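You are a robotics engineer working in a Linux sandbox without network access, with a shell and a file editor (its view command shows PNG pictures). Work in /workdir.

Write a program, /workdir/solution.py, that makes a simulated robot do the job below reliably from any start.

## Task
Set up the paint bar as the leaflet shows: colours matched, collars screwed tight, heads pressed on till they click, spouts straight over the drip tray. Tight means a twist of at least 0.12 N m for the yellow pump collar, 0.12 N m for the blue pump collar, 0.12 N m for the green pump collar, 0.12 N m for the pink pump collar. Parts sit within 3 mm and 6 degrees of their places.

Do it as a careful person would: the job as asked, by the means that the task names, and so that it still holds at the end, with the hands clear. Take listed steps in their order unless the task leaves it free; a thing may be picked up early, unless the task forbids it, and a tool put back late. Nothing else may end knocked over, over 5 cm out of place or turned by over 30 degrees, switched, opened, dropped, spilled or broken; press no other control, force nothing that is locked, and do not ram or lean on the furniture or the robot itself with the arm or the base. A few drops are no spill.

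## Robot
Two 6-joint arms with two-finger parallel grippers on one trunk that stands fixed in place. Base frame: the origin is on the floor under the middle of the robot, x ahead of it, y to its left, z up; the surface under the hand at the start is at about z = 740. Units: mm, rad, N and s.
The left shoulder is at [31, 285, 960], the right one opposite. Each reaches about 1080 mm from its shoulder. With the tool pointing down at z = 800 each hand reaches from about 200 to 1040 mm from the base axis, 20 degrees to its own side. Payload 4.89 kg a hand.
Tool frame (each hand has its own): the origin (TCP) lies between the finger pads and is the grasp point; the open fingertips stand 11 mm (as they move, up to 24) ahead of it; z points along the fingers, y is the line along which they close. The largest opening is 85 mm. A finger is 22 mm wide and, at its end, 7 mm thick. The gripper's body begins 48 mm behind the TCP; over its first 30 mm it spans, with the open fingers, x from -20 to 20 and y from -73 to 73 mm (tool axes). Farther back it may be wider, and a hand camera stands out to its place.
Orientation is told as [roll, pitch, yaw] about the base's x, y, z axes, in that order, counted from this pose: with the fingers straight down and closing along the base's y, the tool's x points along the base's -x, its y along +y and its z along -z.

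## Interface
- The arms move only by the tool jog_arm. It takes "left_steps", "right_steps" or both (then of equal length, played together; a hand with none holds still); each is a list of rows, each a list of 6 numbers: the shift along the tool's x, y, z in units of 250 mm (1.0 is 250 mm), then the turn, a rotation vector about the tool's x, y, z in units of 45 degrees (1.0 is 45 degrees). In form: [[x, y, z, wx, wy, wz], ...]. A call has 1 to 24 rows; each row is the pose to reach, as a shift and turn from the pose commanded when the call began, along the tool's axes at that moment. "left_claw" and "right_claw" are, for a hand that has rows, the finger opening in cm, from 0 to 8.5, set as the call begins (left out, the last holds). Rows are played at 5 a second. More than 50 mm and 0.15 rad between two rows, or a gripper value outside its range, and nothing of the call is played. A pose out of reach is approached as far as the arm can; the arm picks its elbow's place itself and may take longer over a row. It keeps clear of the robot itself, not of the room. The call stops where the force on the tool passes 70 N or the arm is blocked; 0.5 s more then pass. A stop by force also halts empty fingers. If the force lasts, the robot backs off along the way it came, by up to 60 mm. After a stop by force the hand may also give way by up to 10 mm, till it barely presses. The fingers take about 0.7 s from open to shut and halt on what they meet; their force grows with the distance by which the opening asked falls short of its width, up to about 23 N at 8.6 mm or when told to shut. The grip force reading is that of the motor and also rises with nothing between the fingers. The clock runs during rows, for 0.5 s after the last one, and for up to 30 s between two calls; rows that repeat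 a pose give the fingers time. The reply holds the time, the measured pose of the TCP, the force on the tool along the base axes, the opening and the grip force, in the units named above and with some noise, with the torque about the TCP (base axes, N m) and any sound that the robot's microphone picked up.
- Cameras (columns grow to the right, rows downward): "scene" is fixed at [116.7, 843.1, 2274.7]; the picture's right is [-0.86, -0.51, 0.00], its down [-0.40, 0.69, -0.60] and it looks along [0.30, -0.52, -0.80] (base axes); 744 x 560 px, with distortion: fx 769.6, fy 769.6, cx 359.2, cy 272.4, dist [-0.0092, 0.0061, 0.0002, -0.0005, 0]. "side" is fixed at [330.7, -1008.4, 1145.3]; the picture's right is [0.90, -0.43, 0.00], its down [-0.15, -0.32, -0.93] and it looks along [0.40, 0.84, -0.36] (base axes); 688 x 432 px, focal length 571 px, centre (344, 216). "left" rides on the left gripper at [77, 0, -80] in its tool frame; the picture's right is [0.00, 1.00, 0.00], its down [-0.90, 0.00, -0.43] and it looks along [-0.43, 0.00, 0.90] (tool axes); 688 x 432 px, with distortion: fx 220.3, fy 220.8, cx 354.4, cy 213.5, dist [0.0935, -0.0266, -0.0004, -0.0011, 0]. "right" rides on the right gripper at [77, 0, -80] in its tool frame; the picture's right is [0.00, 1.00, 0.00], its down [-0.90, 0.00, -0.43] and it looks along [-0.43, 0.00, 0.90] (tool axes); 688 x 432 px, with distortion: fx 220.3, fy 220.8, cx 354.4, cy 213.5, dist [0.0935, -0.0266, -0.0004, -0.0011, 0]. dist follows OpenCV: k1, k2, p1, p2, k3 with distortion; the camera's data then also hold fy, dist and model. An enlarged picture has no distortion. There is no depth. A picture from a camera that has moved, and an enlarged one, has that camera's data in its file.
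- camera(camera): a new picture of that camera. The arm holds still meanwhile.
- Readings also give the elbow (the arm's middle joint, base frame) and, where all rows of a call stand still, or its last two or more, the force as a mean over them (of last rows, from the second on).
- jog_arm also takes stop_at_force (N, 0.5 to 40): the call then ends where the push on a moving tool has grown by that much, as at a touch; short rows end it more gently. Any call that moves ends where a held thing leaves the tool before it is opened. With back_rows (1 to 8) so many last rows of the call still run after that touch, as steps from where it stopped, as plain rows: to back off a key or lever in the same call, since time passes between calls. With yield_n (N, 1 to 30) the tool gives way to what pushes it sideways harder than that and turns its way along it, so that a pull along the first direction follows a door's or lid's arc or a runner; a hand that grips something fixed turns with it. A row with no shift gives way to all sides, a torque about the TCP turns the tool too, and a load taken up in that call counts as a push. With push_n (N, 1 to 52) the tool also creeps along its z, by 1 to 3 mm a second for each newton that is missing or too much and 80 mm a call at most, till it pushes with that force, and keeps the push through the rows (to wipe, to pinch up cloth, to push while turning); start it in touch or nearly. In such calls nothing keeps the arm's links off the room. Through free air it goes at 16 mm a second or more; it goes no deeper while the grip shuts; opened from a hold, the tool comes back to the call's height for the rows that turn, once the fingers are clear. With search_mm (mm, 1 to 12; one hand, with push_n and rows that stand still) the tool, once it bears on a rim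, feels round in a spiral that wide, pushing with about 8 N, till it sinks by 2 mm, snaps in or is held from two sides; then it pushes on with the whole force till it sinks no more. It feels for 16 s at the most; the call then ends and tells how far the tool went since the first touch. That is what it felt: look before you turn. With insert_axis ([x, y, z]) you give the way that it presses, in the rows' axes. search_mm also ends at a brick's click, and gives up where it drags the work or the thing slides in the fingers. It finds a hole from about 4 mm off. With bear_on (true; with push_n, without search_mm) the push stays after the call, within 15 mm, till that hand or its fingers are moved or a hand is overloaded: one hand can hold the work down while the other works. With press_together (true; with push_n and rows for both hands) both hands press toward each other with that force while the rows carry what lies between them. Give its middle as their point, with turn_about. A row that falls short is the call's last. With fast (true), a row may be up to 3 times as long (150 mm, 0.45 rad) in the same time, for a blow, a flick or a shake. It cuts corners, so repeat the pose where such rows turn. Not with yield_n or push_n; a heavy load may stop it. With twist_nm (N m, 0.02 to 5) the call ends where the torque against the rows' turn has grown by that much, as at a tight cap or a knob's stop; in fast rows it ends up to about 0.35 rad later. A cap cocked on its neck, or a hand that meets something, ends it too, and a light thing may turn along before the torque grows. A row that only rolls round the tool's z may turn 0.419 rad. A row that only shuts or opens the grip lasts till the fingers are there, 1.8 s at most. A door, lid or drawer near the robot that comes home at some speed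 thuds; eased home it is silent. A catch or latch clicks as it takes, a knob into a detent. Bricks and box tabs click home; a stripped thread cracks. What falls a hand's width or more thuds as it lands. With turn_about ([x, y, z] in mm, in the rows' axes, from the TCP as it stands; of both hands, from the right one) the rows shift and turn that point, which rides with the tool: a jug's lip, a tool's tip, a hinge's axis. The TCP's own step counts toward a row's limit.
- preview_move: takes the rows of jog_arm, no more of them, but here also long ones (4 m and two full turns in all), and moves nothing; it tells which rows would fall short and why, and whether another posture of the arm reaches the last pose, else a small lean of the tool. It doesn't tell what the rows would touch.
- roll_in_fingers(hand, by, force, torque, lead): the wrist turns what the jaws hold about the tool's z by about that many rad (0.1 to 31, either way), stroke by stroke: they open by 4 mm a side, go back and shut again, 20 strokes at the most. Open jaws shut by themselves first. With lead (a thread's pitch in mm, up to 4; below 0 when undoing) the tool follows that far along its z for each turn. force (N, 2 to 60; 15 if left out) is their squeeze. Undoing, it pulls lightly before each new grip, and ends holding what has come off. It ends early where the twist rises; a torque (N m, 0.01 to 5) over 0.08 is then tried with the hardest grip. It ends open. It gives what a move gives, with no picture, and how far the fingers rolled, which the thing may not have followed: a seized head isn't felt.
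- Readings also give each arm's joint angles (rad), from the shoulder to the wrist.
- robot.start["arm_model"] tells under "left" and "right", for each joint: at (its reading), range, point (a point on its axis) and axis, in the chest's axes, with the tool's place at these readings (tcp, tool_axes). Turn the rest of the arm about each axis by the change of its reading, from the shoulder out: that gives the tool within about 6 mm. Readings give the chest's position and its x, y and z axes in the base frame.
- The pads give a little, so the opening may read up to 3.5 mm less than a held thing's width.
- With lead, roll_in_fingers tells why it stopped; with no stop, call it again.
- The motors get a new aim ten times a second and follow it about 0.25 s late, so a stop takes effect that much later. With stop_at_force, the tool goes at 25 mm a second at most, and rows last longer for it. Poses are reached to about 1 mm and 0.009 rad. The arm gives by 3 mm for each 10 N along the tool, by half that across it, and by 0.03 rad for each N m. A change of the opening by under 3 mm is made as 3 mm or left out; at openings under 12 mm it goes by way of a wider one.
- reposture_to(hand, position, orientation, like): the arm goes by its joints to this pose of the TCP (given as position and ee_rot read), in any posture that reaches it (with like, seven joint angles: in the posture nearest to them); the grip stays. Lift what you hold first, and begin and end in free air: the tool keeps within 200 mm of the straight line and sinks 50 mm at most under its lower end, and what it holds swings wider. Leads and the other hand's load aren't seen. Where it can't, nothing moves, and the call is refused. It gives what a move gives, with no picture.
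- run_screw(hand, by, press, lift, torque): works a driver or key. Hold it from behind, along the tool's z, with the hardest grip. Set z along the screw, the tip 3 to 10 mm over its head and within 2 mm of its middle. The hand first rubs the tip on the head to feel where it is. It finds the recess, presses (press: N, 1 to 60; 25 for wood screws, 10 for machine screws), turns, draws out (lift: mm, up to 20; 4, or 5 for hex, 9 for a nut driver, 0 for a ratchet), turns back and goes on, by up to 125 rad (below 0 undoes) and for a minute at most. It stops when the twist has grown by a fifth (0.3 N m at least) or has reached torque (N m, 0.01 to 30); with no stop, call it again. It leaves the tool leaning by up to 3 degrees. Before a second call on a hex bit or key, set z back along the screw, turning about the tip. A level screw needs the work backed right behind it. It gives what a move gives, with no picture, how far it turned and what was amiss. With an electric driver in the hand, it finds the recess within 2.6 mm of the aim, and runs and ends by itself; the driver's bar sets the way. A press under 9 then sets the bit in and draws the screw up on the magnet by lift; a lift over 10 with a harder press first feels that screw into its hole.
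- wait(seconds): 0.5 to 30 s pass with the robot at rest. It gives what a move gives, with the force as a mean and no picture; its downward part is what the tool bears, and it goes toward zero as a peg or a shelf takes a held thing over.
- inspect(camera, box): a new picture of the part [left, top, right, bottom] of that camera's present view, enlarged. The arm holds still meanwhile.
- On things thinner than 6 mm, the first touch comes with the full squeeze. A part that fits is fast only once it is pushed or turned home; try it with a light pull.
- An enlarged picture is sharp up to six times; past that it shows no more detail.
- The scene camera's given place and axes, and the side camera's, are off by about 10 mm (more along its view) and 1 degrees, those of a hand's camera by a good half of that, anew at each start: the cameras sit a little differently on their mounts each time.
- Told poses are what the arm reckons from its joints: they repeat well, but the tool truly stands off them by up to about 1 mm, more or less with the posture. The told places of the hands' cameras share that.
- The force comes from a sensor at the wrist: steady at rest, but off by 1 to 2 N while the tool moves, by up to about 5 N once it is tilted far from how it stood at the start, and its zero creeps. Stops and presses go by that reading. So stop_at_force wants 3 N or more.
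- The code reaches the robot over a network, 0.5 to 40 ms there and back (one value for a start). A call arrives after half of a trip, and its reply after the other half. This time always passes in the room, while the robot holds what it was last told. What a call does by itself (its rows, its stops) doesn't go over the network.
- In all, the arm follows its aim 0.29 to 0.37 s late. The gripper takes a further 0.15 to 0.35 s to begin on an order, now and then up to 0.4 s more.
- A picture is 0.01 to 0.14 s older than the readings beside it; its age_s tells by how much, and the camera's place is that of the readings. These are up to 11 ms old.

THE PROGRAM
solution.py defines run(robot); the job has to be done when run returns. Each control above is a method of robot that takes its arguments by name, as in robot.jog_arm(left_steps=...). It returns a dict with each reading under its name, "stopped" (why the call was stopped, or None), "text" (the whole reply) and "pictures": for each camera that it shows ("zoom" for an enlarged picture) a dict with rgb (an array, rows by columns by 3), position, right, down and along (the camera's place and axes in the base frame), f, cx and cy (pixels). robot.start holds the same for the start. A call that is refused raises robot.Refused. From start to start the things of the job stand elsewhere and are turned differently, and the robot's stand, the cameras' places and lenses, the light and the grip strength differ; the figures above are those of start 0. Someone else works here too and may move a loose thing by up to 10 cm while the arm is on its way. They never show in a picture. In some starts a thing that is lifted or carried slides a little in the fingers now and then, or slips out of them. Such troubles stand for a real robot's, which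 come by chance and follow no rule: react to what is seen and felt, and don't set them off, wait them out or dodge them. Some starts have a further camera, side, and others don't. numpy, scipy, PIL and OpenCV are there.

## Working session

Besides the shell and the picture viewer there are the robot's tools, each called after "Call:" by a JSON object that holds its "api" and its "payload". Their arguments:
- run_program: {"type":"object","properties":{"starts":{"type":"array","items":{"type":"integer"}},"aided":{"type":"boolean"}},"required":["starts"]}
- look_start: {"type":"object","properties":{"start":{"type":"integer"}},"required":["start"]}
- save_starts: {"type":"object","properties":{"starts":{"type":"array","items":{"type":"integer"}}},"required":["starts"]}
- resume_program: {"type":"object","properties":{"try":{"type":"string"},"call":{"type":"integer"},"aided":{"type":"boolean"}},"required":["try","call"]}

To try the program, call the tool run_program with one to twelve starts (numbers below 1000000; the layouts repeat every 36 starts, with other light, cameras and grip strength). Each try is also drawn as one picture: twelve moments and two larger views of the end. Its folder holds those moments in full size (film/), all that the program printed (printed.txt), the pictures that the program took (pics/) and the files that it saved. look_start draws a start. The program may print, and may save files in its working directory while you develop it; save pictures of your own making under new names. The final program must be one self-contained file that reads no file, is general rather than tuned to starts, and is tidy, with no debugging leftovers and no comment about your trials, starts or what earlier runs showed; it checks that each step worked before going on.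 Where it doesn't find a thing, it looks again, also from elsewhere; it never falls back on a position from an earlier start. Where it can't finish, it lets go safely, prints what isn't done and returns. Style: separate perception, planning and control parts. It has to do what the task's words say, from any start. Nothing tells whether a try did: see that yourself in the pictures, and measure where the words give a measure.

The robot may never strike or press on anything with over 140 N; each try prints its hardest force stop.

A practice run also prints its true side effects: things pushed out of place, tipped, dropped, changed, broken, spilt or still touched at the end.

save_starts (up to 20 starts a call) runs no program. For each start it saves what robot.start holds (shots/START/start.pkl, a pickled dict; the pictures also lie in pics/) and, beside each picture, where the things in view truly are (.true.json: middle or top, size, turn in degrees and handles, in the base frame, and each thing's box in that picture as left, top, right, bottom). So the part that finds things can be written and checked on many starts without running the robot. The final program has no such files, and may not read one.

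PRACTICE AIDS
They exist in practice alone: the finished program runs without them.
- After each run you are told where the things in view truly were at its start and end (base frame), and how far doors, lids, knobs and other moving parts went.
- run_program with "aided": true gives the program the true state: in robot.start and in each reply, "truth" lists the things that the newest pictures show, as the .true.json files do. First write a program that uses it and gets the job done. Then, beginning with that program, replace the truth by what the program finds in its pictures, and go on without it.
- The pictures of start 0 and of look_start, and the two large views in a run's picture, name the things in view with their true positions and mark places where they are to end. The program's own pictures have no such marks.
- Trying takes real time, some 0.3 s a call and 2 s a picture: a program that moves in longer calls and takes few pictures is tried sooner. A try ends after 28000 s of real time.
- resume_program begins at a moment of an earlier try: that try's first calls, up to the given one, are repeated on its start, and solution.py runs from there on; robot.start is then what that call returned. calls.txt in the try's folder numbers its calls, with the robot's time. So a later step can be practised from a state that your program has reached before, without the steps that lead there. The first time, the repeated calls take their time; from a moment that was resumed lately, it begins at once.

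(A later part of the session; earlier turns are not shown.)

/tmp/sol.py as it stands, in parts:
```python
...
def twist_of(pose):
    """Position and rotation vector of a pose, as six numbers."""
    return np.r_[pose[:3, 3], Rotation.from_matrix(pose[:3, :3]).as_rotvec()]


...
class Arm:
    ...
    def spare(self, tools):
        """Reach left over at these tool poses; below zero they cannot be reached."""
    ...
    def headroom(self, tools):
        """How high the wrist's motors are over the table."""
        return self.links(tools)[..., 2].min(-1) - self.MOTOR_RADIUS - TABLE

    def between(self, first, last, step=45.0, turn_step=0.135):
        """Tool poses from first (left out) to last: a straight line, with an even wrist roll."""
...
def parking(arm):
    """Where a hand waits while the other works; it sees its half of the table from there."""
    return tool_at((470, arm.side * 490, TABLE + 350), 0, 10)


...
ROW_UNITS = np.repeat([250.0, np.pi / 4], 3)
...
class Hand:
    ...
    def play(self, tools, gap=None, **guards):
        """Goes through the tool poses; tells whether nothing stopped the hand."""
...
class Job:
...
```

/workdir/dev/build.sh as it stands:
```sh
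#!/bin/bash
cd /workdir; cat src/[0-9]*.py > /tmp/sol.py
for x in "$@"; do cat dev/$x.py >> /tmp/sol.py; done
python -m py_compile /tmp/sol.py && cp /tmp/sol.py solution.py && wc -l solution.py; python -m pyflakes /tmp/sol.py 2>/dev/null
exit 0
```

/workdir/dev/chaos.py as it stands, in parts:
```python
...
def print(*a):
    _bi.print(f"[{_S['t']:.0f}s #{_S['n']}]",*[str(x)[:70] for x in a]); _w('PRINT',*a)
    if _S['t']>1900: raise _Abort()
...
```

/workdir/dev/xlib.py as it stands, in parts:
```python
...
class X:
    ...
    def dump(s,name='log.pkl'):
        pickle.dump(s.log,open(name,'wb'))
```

Call:
{"api": "run_program", "payload": {"starts": [1000,1001,1002,1003,1004,1005,1006,1007,1008,1009,1010,1011]}}

```text
start 1000: the program ran to its end; ended at 774 s after 435 calls; force stops 0; side effects: none; picture: runs/028_start1000/film.png
truly, at the start (base frame, mm): drip tray middle [662.0, 277.0, 750.0], turned 0.0 degrees; square yellow bottle middle [850.0, 367.0, 789.0], turned 27.0 degrees; square blue bottle middle [713.0, 506.0, 789.0], turned -40.0 degrees; square green bottle middle [598.0, 389.0, 789.0], turned 157.0 degrees; square pink bottle middle [513.0, 181.0, 789.0], turned 7.0 degrees; yellow pump collar middle [826.0, -216.0, 756.0], turned 169.0 degrees; yellow pump head middle [578.0, -343.0, 750.0], turned -36.0 degrees; blue pump collar middle [805.0, -456.0, 756.0], turned -52.0 degrees; blue pump head middle [451.0, -91.0, 750.0], turned -90.0 degrees; green pump collar middle [719.0, -322.0, 756.0], turned -116.0 degrees; green pump head middle [791.0, -8.0, 750.0], turned 167.0 degrees; pink pump collar middle [705.0, -220.0, 756.0], turned -170.0 degrees; pink pump head middle [866.0, -364.0, 750.0], turned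 15.0 degrees; pump holder middle [774.0, -315.0, 780.0], turned -84.0 degrees; paint bar stand middle [659.0, 60.0, 758.0], turned -90.0 degrees
truly, at the end (base frame, mm): drip tray middle [623.0, 61.0, 759.0], turned 90.0 degrees; square yellow bottle middle [691.0, 177.0, 797.0], turned -1.0 degrees; square blue bottle middle [691.0, 99.0, 797.0], turned -91.0 degrees; square green bottle middle [691.0, 21.0, 797.0], turned 90.0 degrees; square pink bottle middle [691.0, -57.0, 797.0], turned -1.0 degrees; yellow pump collar middle [691.0, 177.0, 818.0], turned -56.0 degrees; yellow pump head middle [667.0, 177.0, 872.0], turned -90.0 degrees; blue pump collar middle [691.0, 99.0, 818.0], turned -114.0 degrees; blue pump head middle [668.0, 99.0, 872.0], turned -90.0 degrees; green pump collar middle [691.0, 21.0, 818.0], turned 34.0 degrees; green pump head middle [667.0, 21.0, 872.0], turned -90.0 degrees; pink pump collar middle [691.0, -57.0, 818.0], turned 135.0 degrees; pink pump head middle [668.0, -57.0, 872.0], turned -90.0 degrees
something has moved at the blue pump
the fingers missed the green head
The paint bar is set up.

start 1001: the program ran to its end; ended at 887 s after 471 calls; force stops 0; side effects: none; picture: runs/028_start1001/film.png
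truly, at the start (base frame, mm): drip tray middle [860.0, 226.0, 750.0], turned -4.0 degrees; square yellow bottle middle [683.0, 354.0, 789.0], turned -139.0 degrees; square blue bottle middle [661.0, 90.0, 789.0], turned 22.0 degrees; square green bottle middle [779.0, 329.0, 789.0], turned 121.0 degrees; square pink bottle middle [1106.0, 251.0, 789.0], turned -154.0 degrees; yellow pump collar middle [998.0, -270.0, 756.0], turned 172.0 degrees; yellow pump head middle [813.0, -210.0, 750.0], turned -11.0 degrees; blue pump collar middle [942.0, -47.0, 756.0], turned -75.0 degrees; blue pump head middle [826.0, -470.0, 750.0], turned -150.0 degrees; green pump collar middle [842.0, -437.0, 756.0], turned -168.0 degrees; green pump head middle [647.0, -168.0, 750.0], turned 80.0 degrees; pink pump collar middle [839.0, -555.0, 756.0], turned -35.0 degrees; pink pump head middle [818.0, -338.0, 750.0], turned 172.0 degrees; pump holder middle [922.0, -359.0, 780.0], turned -86.0 degrees; paint bar stand middle [809.0, 10.0, 758.0], turned -90.0 degrees
truly, at the end (base frame, mm): drip tray middle [773.0, 10.0, 759.0], turned 90.0 degrees; square yellow bottle middle [841.0, 127.0, 797.0], turned -180.0 degrees; square blue bottle middle [841.0, 49.0, 797.0], turned 0.0 degrees; square green bottle middle [841.0, -29.0, 797.0], turned 89.0 degrees; square pink bottle middle [841.0, -107.0, 797.0], turned 179.0 degrees; yellow pump collar middle [841.0, 127.0, 818.0], turned -143.0 degrees; yellow pump head middle [818.0, 127.0, 872.0], turned -90.0 degrees; blue pump collar middle [841.0, 49.0, 818.0], turned 38.0 degrees; blue pump head middle [818.0, 49.0, 872.0], turned -90.0 degrees; green pump collar middle [841.0, -29.0, 818.0], turned -93.0 degrees;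 green pump head middle [818.0, -29.0, 872.0], turned -90.0 degrees; pink pump collar middle [841.0, -107.0, 818.0], turned -112.0 degrees; pink pump head middle [818.0, -107.0, 872.0], turned -90.0 degrees
something has moved at the yellow pump
The paint bar is set up.

start 1002: the program ran to its end; ended at 786 s after 413 calls; force stops 0; side effects: none; picture: runs/028_start1002/film.png
truly, at the start (base frame, mm): drip tray middle [742.0, 259.0, 750.0], turned -3.0 degrees; square yellow bottle middle [750.0, 367.0, 789.0], turned -129.0 degrees; square blue bottle middle [664.0, 373.0, 789.0], turned -88.0 degrees; square green bottle middle [863.0, 66.0, 789.0], turned 5.0 degrees; square pink bottle middle [570.0, 119.0, 789.0], turned 39.0 degrees; yellow pump collar middle [588.0, -252.0, 756.0], turned 129.0 degrees; yellow pump head middle [919.0, -276.0, 750.0], turned -138.0 degrees; blue pump collar middle [878.0, -433.0, 756.0], turned -55.0 degrees; blue pump head middle [472.0, -445.0, 750.0], turned -40.0 degrees; green pump collar middle [683.0, -389.0, 756.0], turned -124.0 degrees; green pump head middle [607.0, -467.0, 750.0], turned -80.0 degrees; pink pump collar middle [872.0, -146.0, 756.0], turned -7.0 degrees; pink pump head middle [677.0, -212.0, 750.0], turned -7.0 degrees; paint bar stand middle [709.0, 10.0, 758.0], turned -90.0 degrees; leaflet middle [1027.0, 31.0, 873.0], turned -89.0 degrees; pump holder middle [799.0, -325.0, 780.0], turned -90.0 degrees
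truly, at the end (base frame, mm): drip tray middle [673.0, 10.0, 759.0], turned -89.0 degrees; square yellow bottle middle [739.0, 127.0, 797.0], turned 180.0 degrees; square blue bottle middle [739.0, 50.0, 797.0], turned -89.0 degrees; square green bottle middle [741.0, -29.0, 797.0], turned 1.0 degrees; square pink bottle middle [741.0, -107.0, 797.0], turned 0.0 degrees; yellow pump collar middle [739.0, 127.0, 818.0], turned -41.0 degrees; yellow pump head middle [716.0, 127.0, 872.0], turned -90.0 degrees; blue pump collar middle [739.0, 50.0, 818.0], turned -112.0 degrees; blue pump head middle [716.0, 50.0, 872.0], turned -89.0 degrees; green pump collar middle [741.0, -29.0, 818.0], turned 36.0 degrees; green pump head middle [717.0, -29.0, 872.0], turned -89.0 degrees; pink pump collar middle [741.0, -107.0, 818.0], turned -114.0 degrees; pink pump head middle [718.0, -107.0, 872.0], turned -90.0 degrees
The paint bar is set up.

start 1003: the program ran to its end; ended at 1211 s after 585 calls; force stops 0; side effects: none; picture: runs/028_start1003/film.png
truly, at the start (base frame, mm): drip tray middle [948.0, 247.0, 750.0], turned -9.0 degrees; square yellow bottle middle [674.0, 161.0, 789.0], turned -29.0 degrees; square blue bottle middle [790.0, 433.0, 789.0], turned 121.0 degrees; square green bottle middle [724.0, 279.0, 789.0], turned 30.0 degrees; square pink bottle middle [951.0, 373.0, 789.0], turned -103.0 degrees; yellow pump collar middle [724.0, -452.0, 756.0], turned 56.0 degrees; yellow pump head middle [732.0, -337.0, 750.0], turned 129.0 degrees; blue pump collar middle [913.0, -258.0, 803.0], turned 88.0 degrees; blue pump head middle [863.0, -540.0, 750.0], turned -179.0 degrees; green pump collar middle [737.0, -232.0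, 756.0], turned 4.0 degrees; green pump head middle [704.0, -118.0, 750.0], turned -44.0 degrees; pink pump collar middle [930.0, -582.0, 756.0], turned 102.0 degrees; pink pump head middle [1023.0, -373.0, 750.0], turned 3.0 degrees; paint bar stand middle [859.0, -40.0, 758.0], turned -90.0 degrees; pump holder middle [949.0, -375.0, 780.0], turned -90.0 degrees
truly, at the end (base frame, mm): drip tray middle [822.0, -40.0, 759.0], turned -90.0 degrees; square yellow bottle middle [891.0, 77.0, 797.0], turned -1.0 degrees; square blue bottle middle [891.0, 0.0, 797.0], turned 90.0 degrees; square green bottle middle [891.0, -79.0, 797.0], turned 0.0 degrees; square pink bottle middle [891.0, -157.0, 797.0], turned -89.0 degrees; yellow pump collar middle [891.0, 77.0, 818.0], turned -72.0 degrees; yellow pump head middle [867.0, 77.0, 872.0], turned -90.0 degrees; blue pump collar middle [891.0, 0.0, 818.0], turned -70.0 degrees; blue pump head middle [867.0, -1.0, 872.0], turned -90.0 degrees; green pump collar middle [891.0, -79.0, 818.0], turned -86.0 degrees; green pump head middle [867.0, -79.0, 872.0], turned -90.0 degrees; pink pump collar middle [891.0, -157.0, 818.0], turned -54.0 degrees; pink pump head middle [867.0, -157.0, 872.0], turned -90.0 degrees
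the blue head does not go in
the pink head is not seen at its place
The paint bar is set up.

start 1004: the program ran to its end; ended at 841 s after 447 calls; force stops 0; side effects: none; picture: runs/028_start1004/film.png
truly, at the start (base frame, mm): drip tray middle [699.0, 282.0, 750.0], turned -6.0 degrees; square yellow bottle middle [708.0, 367.0, 789.0], turned -132.0 degrees; square blue bottle middle [615.0, 391.0, 789.0], turned -76.0 degrees; square green bottle middle [898.0, 362.0, 789.0], turned -89.0 degrees; square pink bottle middle [780.0, 480.0, 789.0], turned 56.0 degrees; yellow pump collar middle [883.0, -230.0, 756.0], turned 7.0 degrees; yellow pump head middle [532.0, -5.0, 750.0], turned -133.0 degrees; blue pump collar middle [893.0, -312.0, 756.0], turned 84.0 degrees; blue pump head middle [643.0, -418.0, 750.0], turned 127.0 degrees; green pump collar middle [878.0, -443.0, 756.0], turned 24.0 degrees; green pump head middle [536.0, -124.0, 750.0], turned -57.0 degrees; pink pump collar middle [846.0, -127.0, 756.0], turned -157.0 degrees; pink pump head middle [681.0, -298.0, 750.0], turned 149.0 degrees; pump holder middle [814.0, -320.0, 780.0], turned -89.0 degrees; paint bar stand middle [709.0, 60.0, 758.0], turned -90.0 degrees
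truly, at the end (base frame, mm): drip tray middle [674.0, 60.0, 759.0], turned -90.0 degrees; square yellow bottle middle [741.0, 177.0, 797.0], turned 179.0 degrees; square blue bottle middle [741.0, 99.0, 797.0], turned -91.0 degrees; square green bottle middle [742.0, 20.0, 797.0], turned -90.0 degrees; square pink bottle middle [741.0, -57.0, 797.0], turned -1.0 degrees; yellow pump collar middle [741.0, 177.0, 818.0], turned -85.0 degrees; yellow pump head middle [718.0, 177.0, 872.0], turned -90.0 degrees; blue pump collar middle [741.0, 99.0, 818.0], turned -10.0 degrees; blue pump head middle [717.0, 99.0, 872.0], turned -91.0 degrees; green pump collar middle [742.0, 20.0, 818.0], turned -98.0 degrees; green pump head middle [718.0, 20.0, 872.0], turned -90.0 degrees; pink pump collar middle [741.0, -57.0, 818.0], turned -26.0 degrees; pink pump head middle [718.0, -57.0, 872.0], turned -90.0 degrees
The paint bar is set up.

start 1005: the program ran to its end; ended at 1007 s after 547 calls; force stops 0; side effects: none; picture: runs/028_start1005/film.png
truly, at the start (base frame, mm): drip tray middle [809.0, 187.0, 750.0], turned 4.0 degrees; square yellow bottle middle [866.0, 333.0, 789.0], turned 126.0 degrees; square blue bottle middle [1098.0, 211.0, 789.0], turned 10.0 degrees; square green bottle middle [696.0, 285.0, 789.0], turned -73.0 degrees; square pink bottle middle [798.0, 490.0, 789.0], turned 177.0 degrees; yellow pump collar middle [743.0, -155.0, 756.0], turned 133.0 degrees; yellow pump head middle [719.0, 39.0, 750.0], turned -139.0 degrees; blue pump collar middle [1002.0, 49.0, 756.0], turned 34.0 degrees; blue pump head middle [839.0, -546.0, 750.0], turned 96.0 degrees; green pump collar middle [743.0, -474.0, 756.0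], turned -59.0 degrees; green pump head middle [866.0, -270.0, 750.0], turned -171.0 degrees; pink pump collar middle [1025.0, -180.0, 756.0], turned 57.0 degrees; pink pump head middle [862.0, -384.0, 750.0], turned -138.0 degrees
truly, at the end (base frame, mm): drip tray middle [824.0, -40.0, 759.0], turned -90.0 degrees; square yellow bottle middle [891.0, 77.0, 797.0], turned 90.0 degrees; square blue bottle middle [891.0, -1.0, 797.0], turned -1.0 degrees; square green bottle middle [891.0, -79.0, 797.0], turned -90.0 degrees; square pink bottle middle [891.0, -157.0, 797.0], turned 179.0 degrees; yellow pump collar middle [891.0, 77.0, 818.0], turned -84.0 degrees; yellow pump head middle [867.0, 77.0, 872.0], turned -90.0 degrees; blue pump collar middle [891.0, -1.0, 818.0], turned -113.0 degrees; blue pump head middle [867.0, -1.0, 872.0], turned -90.0 degrees; green pump collar middle [891.0, -79.0, 818.0], turned -110.0 degrees; green pump head middle [867.0, -79.0, 872.0], turned -90.0 degrees; pink pump collar middle [891.0, -157.0, 818.0], turned -113.0 degrees; pink pump head middle [868.0, -157.0, 872.0], turned -90.0 degrees
something has moved at the blue bottle
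The paint bar is set up.

start 1006: the program ran to its end; ended at 894 s after 469 calls; force stops 0; side effects: none; picture: runs/028_start1006/film.png
truly, at the start (base frame, mm): drip tray middle [801.0, 270.0, 750.0], turned -92.0 degrees; square yellow bottle middle [676.0, 424.0, 789.0], turned 112.0 degrees; square blue bottle middle [588.0, 432.0, 789.0], turned 54.0 degrees; square green bottle middle [643.0, 275.0, 789.0], turned 155.0 degrees; square pink bottle middle [492.0, 115.0, 789.0], turned 101.0 degrees; yellow pump collar middle [799.0, -538.0, 756.0], turned -38.0 degrees; yellow pump head middle [456.0, -569.0, 750.0], turned -26.0 degrees; blue pump collar middle [802.0, 37.0, 756.0], turned -106.0 degrees; blue pump head middle [845.0, -352.0, 750.0], turned 141.0 degrees; green pump collar middle [526.0, -359.0, 756.0], turned 108.0 degrees; green pump head middle [667.0, -287.0, 750.0], turned 8.0 degrees; pink pump collar middle [614.0, -403.0, 756.0], turned -79.0 degrees; pink pump head middle [671.0, -592.0, 750.0], turned 155.0 degrees; paint bar stand middle [659.0, -40.0, 758.0], turned -90.0 degrees; pump holder middle [749.0, -384.0, 780.0], turned -94.0 degrees
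truly, at the end (base frame, mm): drip tray middle [623.0, -39.0, 759.0], turned -90.0 degrees; square yellow bottle middle [691.0, 77.0, 797.0], turned 91.0 degrees; square blue bottle middle [691.0, -1.0, 797.0], turned -1.0 degrees; square green bottle middle [691.0, -79.0, 797.0], turned 89.0 degrees; square pink bottle middle [691.0, -157.0, 797.0], turned 89.0 degrees; yellow pump collar middle [691.0, 77.0, 818.0], turned 127.0 degrees; yellow pump head middle [668.0, 76.0, 872.0], turned -90.0 degrees; blue pump collar middle [691.0, -1.0, 818.0], turned 66.0 degrees; blue pump head middle [668.0, -1.0, 872.0], turned -90.0 degrees; green pump collar middle [691.0, -79.0, 818.0], turned -55.0 degrees; green pump head middle [668.0, -79.0, 872.0], turned -90.0 degrees; pink pump collar middle [691.0, -157.0, 818.0], turned 51.0 degrees; pink pump head middle [668.0, -158.0, 872.0], turned -89.0 degrees; pump holder middle [749.0, -384.0, 780.0], turned -94.0 degrees
the right hand was stopped on its way: stopped in row 13 (right hand): the held thing left the tool; the commanded pose is now the measured one
the left hand fell short
the left hand fell short
the left hand was stopped on its way: stopped in row 17 (left hand): the held thing left the tool; the commanded pose is now the measured one
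The paint bar is set up.

start 1007: the program ran to its end; ended at 729 s after 405 calls; force stops 0; side effects: none; picture: runs/028_start1007/film.png
truly, at the start (base frame, mm): drip tray middle [834.0, 266.0, 750.0], turned 2.0 degrees; square yellow bottle middle [800.0, 478.0, 789.0], turned 30.0 degrees; square blue bottle middle [615.0, 358.0, 789.0], turned -149.0 degrees; square green bottle middle [915.0, 55.0, 789.0], turned -172.0 degrees; square pink bottle middle [936.0, 378.0, 789.0], turned 40.0 degrees; yellow pump collar middle [741.0, -243.0, 756.0], turned 77.0 degrees; yellow pump head middle [624.0, -3.0, 750.0], turned -146.0 degrees; blue pump collar middle [809.0, -480.0, 756.0], turned -104.0 degrees; blue pump head middle [641.0, -435.0, 750.0], turned -66.0 degrees; green pump collar middle [715.0, -328.0, 756.0], turned -44.0 degrees; green pump head middle [675.0, -513.0, 750.0], turned -178.0 degrees; pink pump collar middle [638.0, -246.0, 756.0], turned 49.0 degrees; pink pump head middle [948.0, -385.0, 750.0], turned -6.0 degrees; pump holder middle [849.0, -325.0, 780.0], turned -90.0 degrees
truly, at the end (base frame, mm): drip tray middle [722.0, 9.0, 759.0], turned -90.0 degrees; square yellow bottle middle [791.0, 125.0, 797.0], turned 0.0 degrees; square blue bottle middle [790.0, 48.0, 797.0], turned 179.0 degrees; square green bottle middle [791.0, -30.0, 797.0], turned 180.0 degrees; square pink bottle middle [790.0, -108.0, 797.0], turned 0.0 degrees; yellow pump collar middle [791.0, 125.0, 818.0], turned -68.0 degrees; yellow pump head middle [767.0, 125.0, 872.0], turned -90.0 degrees; blue pump collar middle [790.0, 48.0, 818.0], turned -144.0 degrees; blue pump head middle [767.0, 48.0, 872.0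], turned -90.0 degrees; green pump collar middle [791.0, -30.0, 818.0], turned -110.0 degrees; green pump head middle [768.0, -30.0, 872.0], turned -91.0 degrees; pink pump collar middle [790.0, -108.0, 818.0], turned -86.0 degrees; pink pump head middle [767.0, -108.0, 872.0], turned -90.0 degrees
the green bottle is not seen at its place
The paint bar is set up.

start 1008: the program ran to its end; ended at 853 s after 452 calls; force stops 0; side effects: none; picture: runs/028_start1008/film.png
truly, at the start (base frame, mm): drip tray middle [916.0, 260.0, 750.0], turned 158.0 degrees; square yellow bottle middle [686.0, 373.0, 789.0], turned 140.0 degrees; square blue bottle middle [536.0, 6.0, 789.0], turned 24.0 degrees; square green bottle middle [584.0, 188.0, 789.0], turned 142.0 degrees; square pink bottle middle [497.0, 175.0, 789.0], turned -153.0 degrees; yellow pump collar middle [830.0, -557.0, 756.0], turned 59.0 degrees; yellow pump head middle [637.0, -582.0, 750.0], turned -6.0 degrees; blue pump collar middle [872.0, -55.0, 756.0], turned 105.0 degrees; blue pump head middle [547.0, -279.0, 750.0], turned 91.0 degrees; green pump collar middle [751.0, -423.0, 756.0], turned -52.0 degrees; green pump head middle [643.0, -270.0, 750.0], turned -83.0 degrees; pink pump collar middle [494.0, -341.0, 756.0], turned 169.0 degrees; pink pump head middle [901.0, -411.0, 750.0], turned 174.0 degrees; pump holder middle [772.0, -364.0, 780.0], turned -71.0 degrees; paint bar stand middle [709.0, -40.0, 758.0], turned -90.0 degrees
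truly, at the end (base frame, mm): drip tray middle [672.0, -41.0, 759.0], turned 90.0 degrees; square yellow bottle middle [741.0, 77.0, 797.0], turned 89.0 degrees; square blue bottle middle [741.0, -1.0, 797.0], turned 89.0 degrees; square green bottle middle [741.0, -79.0, 797.0], turned 90.0 degrees; square pink bottle middle [741.0, -157.0, 797.0], turned 179.0 degrees; yellow pump collar middle [741.0, 77.0, 818.0], turned -56.0 degrees; yellow pump head middle [717.0, 77.0, 872.0], turned -90.0 degrees; blue pump collar middle [741.0, -1.0, 818.0], turned -80.0 degrees; blue pump head middle [717.0, -2.0, 872.0], turned -90.0 degrees; green pump collar middle [741.0, -79.0, 818.0], turned -110.0 degrees; green pump head middle [717.0, -80.0, 872.0], turned -89.0 degrees; pink pump collar middle [741.0, -157.0, 818.0], turned -85.0 degrees; pink pump head middle [717.0, -157.0, 872.0], turned -90.0 degrees
the blue bottle did not come along
the left hand was stopped on its way: stopped in row 6 (left hand): the held thing left the tool; the commanded pose is now the measured one
The paint bar is set up.

start 1009: the program ran to its end; ended at 821 s after 430 calls; force stops 0; side effects: none; picture: runs/028_start1009/film.png
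truly, at the start (base frame, mm): drip tray middle [734.0, 251.0, 750.0], turned 14.0 degrees; square yellow bottle middle [588.0, 417.0, 789.0], turned -117.0 degrees; square blue bottle middle [677.0, 423.0, 789.0], turned -33.0 degrees; square green bottle middle [708.0, 516.0, 789.0], turned 23.0 degrees; square pink bottle middle [965.0, 363.0, 789.0], turned 78.0 degrees; yellow pump collar middle [938.0, -492.0, 756.0], turned -118.0 degrees; yellow pump head middle [664.0, -524.0, 750.0], turned -105.0 degrees; blue pump collar middle [784.0, -484.0, 756.0], turned 167.0 degrees; blue pump head middle [645.0, -432.0, 750.0], turned -163.0 degrees; green pump collar middle [627.0, -238.0, 756.0], turned -120.0 degrees; green pump head middle [901.0, -89.0, 750.0], turned 51.0 degrees; pink pump collar middle [937.0, -257.0, 756.0], turned 83.0 degrees; pink pump head middle [661.0, -332.0, 750.0], turned -141.0 degrees; paint bar stand middle [759.0, 10.0, 758.0], turned -90.0 degrees; pump holder middle [856.0, -345.0, 780.0], turned -89.0 degrees
truly, at the end (base frame, mm): drip tray middle [724.0, 10.0, 759.0], turned -90.0 degrees; square yellow bottle middle [791.0, 127.0, 797.0], turned -180.0 degrees; square blue bottle middle [791.0, 49.0, 797.0], turned -90.0 degrees; square green bottle middle [791.0, -29.0, 797.0], turned 0.0 degrees; square pink bottle middle [791.0, -107.0, 797.0], turned 90.0 degrees; yellow pump collar middle [791.0, 127.0, 818.0], turned 11.0 degrees; yellow pump head middle [767.0, 127.0, 872.0], turned -90.0 degrees; blue pump collar middle [791.0, 49.0, 818.0], turned -53.0 degrees; blue pump head middle [768.0, 49.0, 872.0], turned -90.0 degrees; green pump collar middle [791.0, -29.0, 818.0], turned 156.0 degrees;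 green pump head middle [768.0, -29.0, 872.0], turned -90.0 degrees; pink pump collar middle [791.0, -107.0, 818.0], turned -82.0 degrees; pink pump head middle [768.0, -107.0, 872.0], turned -90.0 degrees
The paint bar is set up.

start 1010: the program ran to its end; ended at 864 s after 469 calls; force stops 0; side effects: none; picture: runs/028_start1010/film.png
truly, at the start (base frame, mm): drip tray middle [633.0, 172.0, 750.0], turned 2.0 degrees; square yellow bottle middle [752.0, 343.0, 789.0], turned 76.0 degrees; square blue bottle middle [472.0, 57.0, 789.0], turned -116.0 degrees; square green bottle middle [614.0, 394.0, 789.0], turned -168.0 degrees; square pink bottle middle [560.0, 283.0, 789.0], turned 44.0 degrees; yellow pump collar middle [819.0, -245.0, 756.0], turned 7.0 degrees; yellow pump head middle [412.0, -251.0, 750.0], turned 146.0 degrees; blue pump collar middle [552.0, -95.0, 757.0], turned -115.0 degrees; blue pump head middle [477.0, -457.0, 750.0], turned -53.0 degrees; green pump collar middle [652.0, -343.0, 756.0], turned -39.0 degrees; green pump head middle [424.0, -84.0, 750.0], turned -31.0 degrees; pink pump collar middle [809.0, -536.0, 756.0], turned -1.0 degrees; pink pump head middle [658.0, -442.0, 750.0], turned 117.0 degrees; pump holder middle [749.0, -375.0, 780.0], turned -90.0 degrees; paint bar stand middle [659.0, -40.0, 758.0], turned -90.0 degrees
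truly, at the end (base frame, mm): drip tray middle [622.0, -41.0, 759.0], turned 90.0 degrees; square yellow bottle middle [691.0, 77.0, 797.0], turned 89.0 degrees; square blue bottle middle [691.0, -1.0, 797.0], turned -91.0 degrees; square green bottle middle [691.0, -80.0, 797.0], turned -90.0 degrees; square pink bottle middle [691.0, -157.0, 797.0], turned 0.0 degrees; yellow pump collar middle [691.0, 77.0, 818.0], turned -37.0 degrees; yellow pump head middle [668.0, 77.0, 872.0], turned -90.0 degrees; blue pump collar middle [691.0, -1.0, 818.0], turned 141.0 degrees; blue pump head middle [668.0, -1.0, 872.0], turned -90.0 degrees; green pump collar middle [691.0, -80.0, 818.0], turned -111.0 degrees; green pump head middle [667.0, -80.0, 872.0], turned -90.0 degrees; pink pump collar middle [691.0, -157.0, 818.0], turned -114.0 degrees; pink pump head middle [668.0, -157.0, 872.0], turned -90.0 degrees; pump holder middle [749.0, -375.0, 780.0], turned -90.0 degrees
the left hand was stopped on its way: stopped in row 11 (left hand): the held thing left the tool; the commanded pose is now the measured one
something has moved at the yellow pump
the right hand was stopped on its way: stopped in row 5 (right hand): the held thing left the tool; the commanded pose is now the measured one
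The paint bar is set up.

start 1011: the program ran to its end; ended at 783 s after 413 calls; force stops 0; side effects: none; picture: runs/028_start1011/film.png
truly, at the start (base frame, mm): drip tray middle [814.0, 176.0, 750.0], turned 3.0 degrees; square yellow bottle middle [849.0, 410.0, 789.0], turned 154.0 degrees; square blue bottle middle [653.0, 353.0, 789.0], turned -71.0 degrees; square green bottle middle [773.0, 290.0, 789.0], turned -94.0 degrees; square pink bottle middle [904.0, 275.0, 789.0], turned -149.0 degrees; yellow pump collar middle [770.0, -240.0, 756.0], turned -64.0 degrees; yellow pump head middle [660.0, -556.0, 750.0], turned 49.0 degrees; blue pump collar middle [609.0, -508.0, 756.0], turned -179.0 degrees; blue pump head middle [705.0, -319.0, 750.0], turned -94.0 degrees; green pump collar middle [602.0, -316.0, 756.0], turned 113.0 degrees; green pump head middle [611.0, -407.0, 750.0], turned -119.0 degrees; pink pump collar middle [845.0, -58.0, 756.0], turned -26.0 degrees; pink pump head middle [529.0, -118.0, 750.0], turned 64.0 degrees; pump holder middle [799.0, -375.0, 780.0], turned -90.0 degrees; paint bar stand middle [709.0, -40.0, 758.0], turned -90.0 degrees
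truly, at the end (base frame, mm): drip tray middle [672.0, -41.0, 759.0], turned -90.0 degrees; square yellow bottle middle [741.0, 77.0, 797.0], turned 89.0 degrees; square blue bottle middle [741.0, -1.0, 797.0], turned -90.0 degrees; square green bottle middle [741.0, -79.0, 797.0], turned -90.0 degrees; square pink bottle middle [741.0, -157.0, 797.0], turned -180.0 degrees; yellow pump collar middle [741.0, 77.0, 818.0], turned 31.0 degrees; yellow pump head middle [718.0, 77.0, 872.0], turned -90.0 degrees; blue pump collar middle [741.0, -1.0, 818.0], turned -53.0 degrees; blue pump head middle [718.0, -1.0, 872.0], turned -90.0 degrees; green pump collar middle [741.0, -79.0, 818.0], turned -57.0 degrees; green pump head middle [717.0, -79.0, 872.0], turned -90.0 degrees; pink pump collar middle [741.0, -157.0, 818.0], turned -101.0 degrees; pink pump head middle [717.0, -157.0, 872.0], turned -90.0 degrees
The paint bar is set up.
```

```bash
cd /workdir && ls runs/028_start1006 runs/028_start1006/pics | head -20; head -c 1500 runs/028_start1006/calls.txt; grep -n -i "short\|reach\|clear of" runs/028_start1006/calls.txt | head
```

```text
runs/028_start1006:
calls.txt
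film
film.png
pics
printed.txt
solution.py

runs/028_start1006/pics:
000_left.json
000_left.png
000_right.json
000_right.png
000_scene.json
000_scene.png
000_side.json
000_side.png
002_left.json
002_left.png
004_right.json
1 3.0 s jog_arm
2 3.0 s camera
3 4.3 s jog_arm
4 4.4 s camera
5 6.2 s jog_arm
6 6.2 s camera
7 10.5 s jog_arm
8 10.6 s camera
9 13.3 s jog_arm
10 13.3 s camera
11 16.9 s jog_arm
12 16.9 s camera
13 20.0 s jog_arm
14 20.1 s camera
15 24.1 s jog_arm
16 25.8 s jog_arm
17 25.8 s camera
18 30.1 s jog_arm
19 30.2 s camera
20 33.3 s jog_arm
21 33.3 s camera
22 36.9 s jog_arm
23 36.9 s camera
24 40.0 s jog_arm
25 40.1 s camera
26 56.9 s jog_arm
27 56.9 s camera
28 57.9 s jog_arm
29 60.4 s jog_arm
30 62.5 s jog_arm
31 64.2 s jog_arm
32 68.1 s jog_arm
33 68.1 s inspect
34 71.3 s jog_arm
35 73.6 s jog_arm
36 76.8 s jog_arm
37 78.1 s jog_arm
38 79.4 s jog_arm
39 79.4 s camera
40 83.7 s jog_arm
41 83.7 s camera
42 84.7 s jog_arm
43 87.0 s jog_arm
44 89.1 s jog_arm
45 90.8 s jog_arm
46 94.7 s jog_arm
47 94.8 s inspect
48 97.8 s jog_arm
49 99.9 s jog_arm
50 103.1 s jog_arm
51 104.3 s jog_arm
52 105.6 s jog_arm
53 105.7 s camera
54 108.5 s jog_arm
55 108.5 s camera
56 109.5 s jog_arm
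57 112.0 s jog_arm
58 114.5 s jog_arm
59 116.2 s jog_arm
60 120.9 s jog_arm
61 121.0 s inspect
62 123.9 s jog_arm
63 126.2 s jog_arm
64 129.3 s jog_arm
65 130.6 s jog_arm
66 131.9 s jog_arm
67 131.9 s camera
68 135.3 s jog_arm
69 135.4 s camera
70 136.3 s jog_arm
71 138.6 s jog_arm
72 140.7 s jog_arm
73 142.4 s jog_arm
74 147.1 s jog_arm
75 148.0 s jog_arm
76 148.1 s inspect
77 151.2 s jog_arm
78 153.5 s jog_arm
79 156.7 s jog_arm
80 158.0 s jog_arm
81 159.3 s jog_arm
82 159.3 s camera
83 163.8 s jog_arm
84 166.
```

```bash
cd /workdir && cat > dev/prev.py <<'E'

def run(robot):
    import pickle
    job=Job(robot); rng=np.random.default_rng(1); out=[]
    for hand in job.hands: hand.play(hand.arm.between(hand.aim, parking(hand.arm)))
    for hand in job.hands:
        arm=hand.arm; n=0
        while n<500:
            pos=np.array([rng.uniform(300,620),arm.side*rng.uniform(-280,250),rng.uniform(765,1000)])
            lean=np.radians(rng.uniform(0,70)); az=rng.uniform(0,2*np.pi)
            tool=arm.tool(pos,np.array([np.sin(lean)*np.cos(az),np.sin(lean)*np.sin(az),-np.cos(lean)]),np.array(rng.uniform(-2.8,2.8)))
            if arm.spare(tool)<0 or arm.headroom(tool)<0: continue
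            n+=1
            route=arm.between(hand.aim,tool,100,0.5)
            rows=np.array([twist_of(inv(hand.aim)@t) for t in route])
            try: r=robot.preview_move(**{f"{hand.name}_steps":(rows/ROW_UNITS).tolist()}); txt=r['text']
            except robot.Refused as e: txt='REFUSED '+str(e)
            out.append((hand.name,tool,route,txt))
            if n<4: print(txt)
    pickle.dump(out,open('prev.pkl','wb'))
E
dev/build.sh prev
```

```text
2229 solution.py
```

Call:
{"api": "run_program", "payload": {"starts": [0], "aided": true}}

```text
start 0: the program ran to its end; ended at 16 s after 1002 calls; force stops 0; side effects: none; picture: runs/029_start0/film.png
truly, at the start (base frame, mm): drip tray middle [916.0, 260.0, 750.0], turned 158.0 degrees; square yellow bottle middle [686.0, 373.0, 789.0], turned 140.0 degrees; square blue bottle middle [536.0, 6.0, 789.0], turned 24.0 degrees; square green bottle middle [584.0, 188.0, 789.0], turned 142.0 degrees; square pink bottle middle [497.0, 175.0, 789.0], turned -153.0 degrees; yellow pump collar middle [830.0, -557.0, 756.0], turned 59.0 degrees; yellow pump head middle [637.0, -582.0, 750.0], turned -6.0 degrees; blue pump collar middle [872.0, -55.0, 756.0], turned 105.0 degrees; blue pump head middle [547.0, -279.0, 750.0], turned 91.0 degrees; green pump collar middle [751.0, -423.0, 756.0], turned -52.0 degrees; green pump head middle [643.0, -270.0, 750.0], turned -83.0 degrees; pink pump collar middle [494.0, -341.0, 756.0], turned 169.0 degrees; pink pump head middle [901.0, -411.0, 750.0], turned 174.0 degrees; pump holder middle [772.0, -364.0, 780.0], turned -71.0 degrees; paint bar stand middle [709.0, -40.0, 758.0], turned -90.0 degrees
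truly, at the end (base frame, mm): drip tray middle [916.0, 260.0, 750.0], turned 158.0 degrees; square yellow bottle middle [686.0, 373.0, 789.0], turned 140.0 degrees; square blue bottle middle [536.0, 6.0, 789.0], turned 24.0 degrees; square green bottle middle [584.0, 188.0, 789.0], turned 142.0 degrees; square pink bottle middle [497.0, 175.0, 789.0], turned -153.0 degrees; yellow pump collar middle [830.0, -557.0, 756.0], turned 59.0 degrees; yellow pump head middle [637.0, -582.0, 750.0], turned -6.0 degrees; blue pump collar middle [872.0, -55.0, 756.0], turned 105.0 degrees; blue pump head middle [547.0, -279.0, 750.0], turned 91.0 degrees; green pump collar middle [751.0, -423.0, 756.0], turned -52.0 degrees; green pump head middle [643.0, -270.0, 750.0], turned -83.0 degrees; pink pump collar middle [494.0, -341.0, 756.0], turned 169.0 degrees; pink pump head middle [901.0, -411.0, 750.0], turned 174.0 degrees
every row is in reach
every row is in reach
every row is in reach
every row is in reach
every row is in reach
every row is in reach
```

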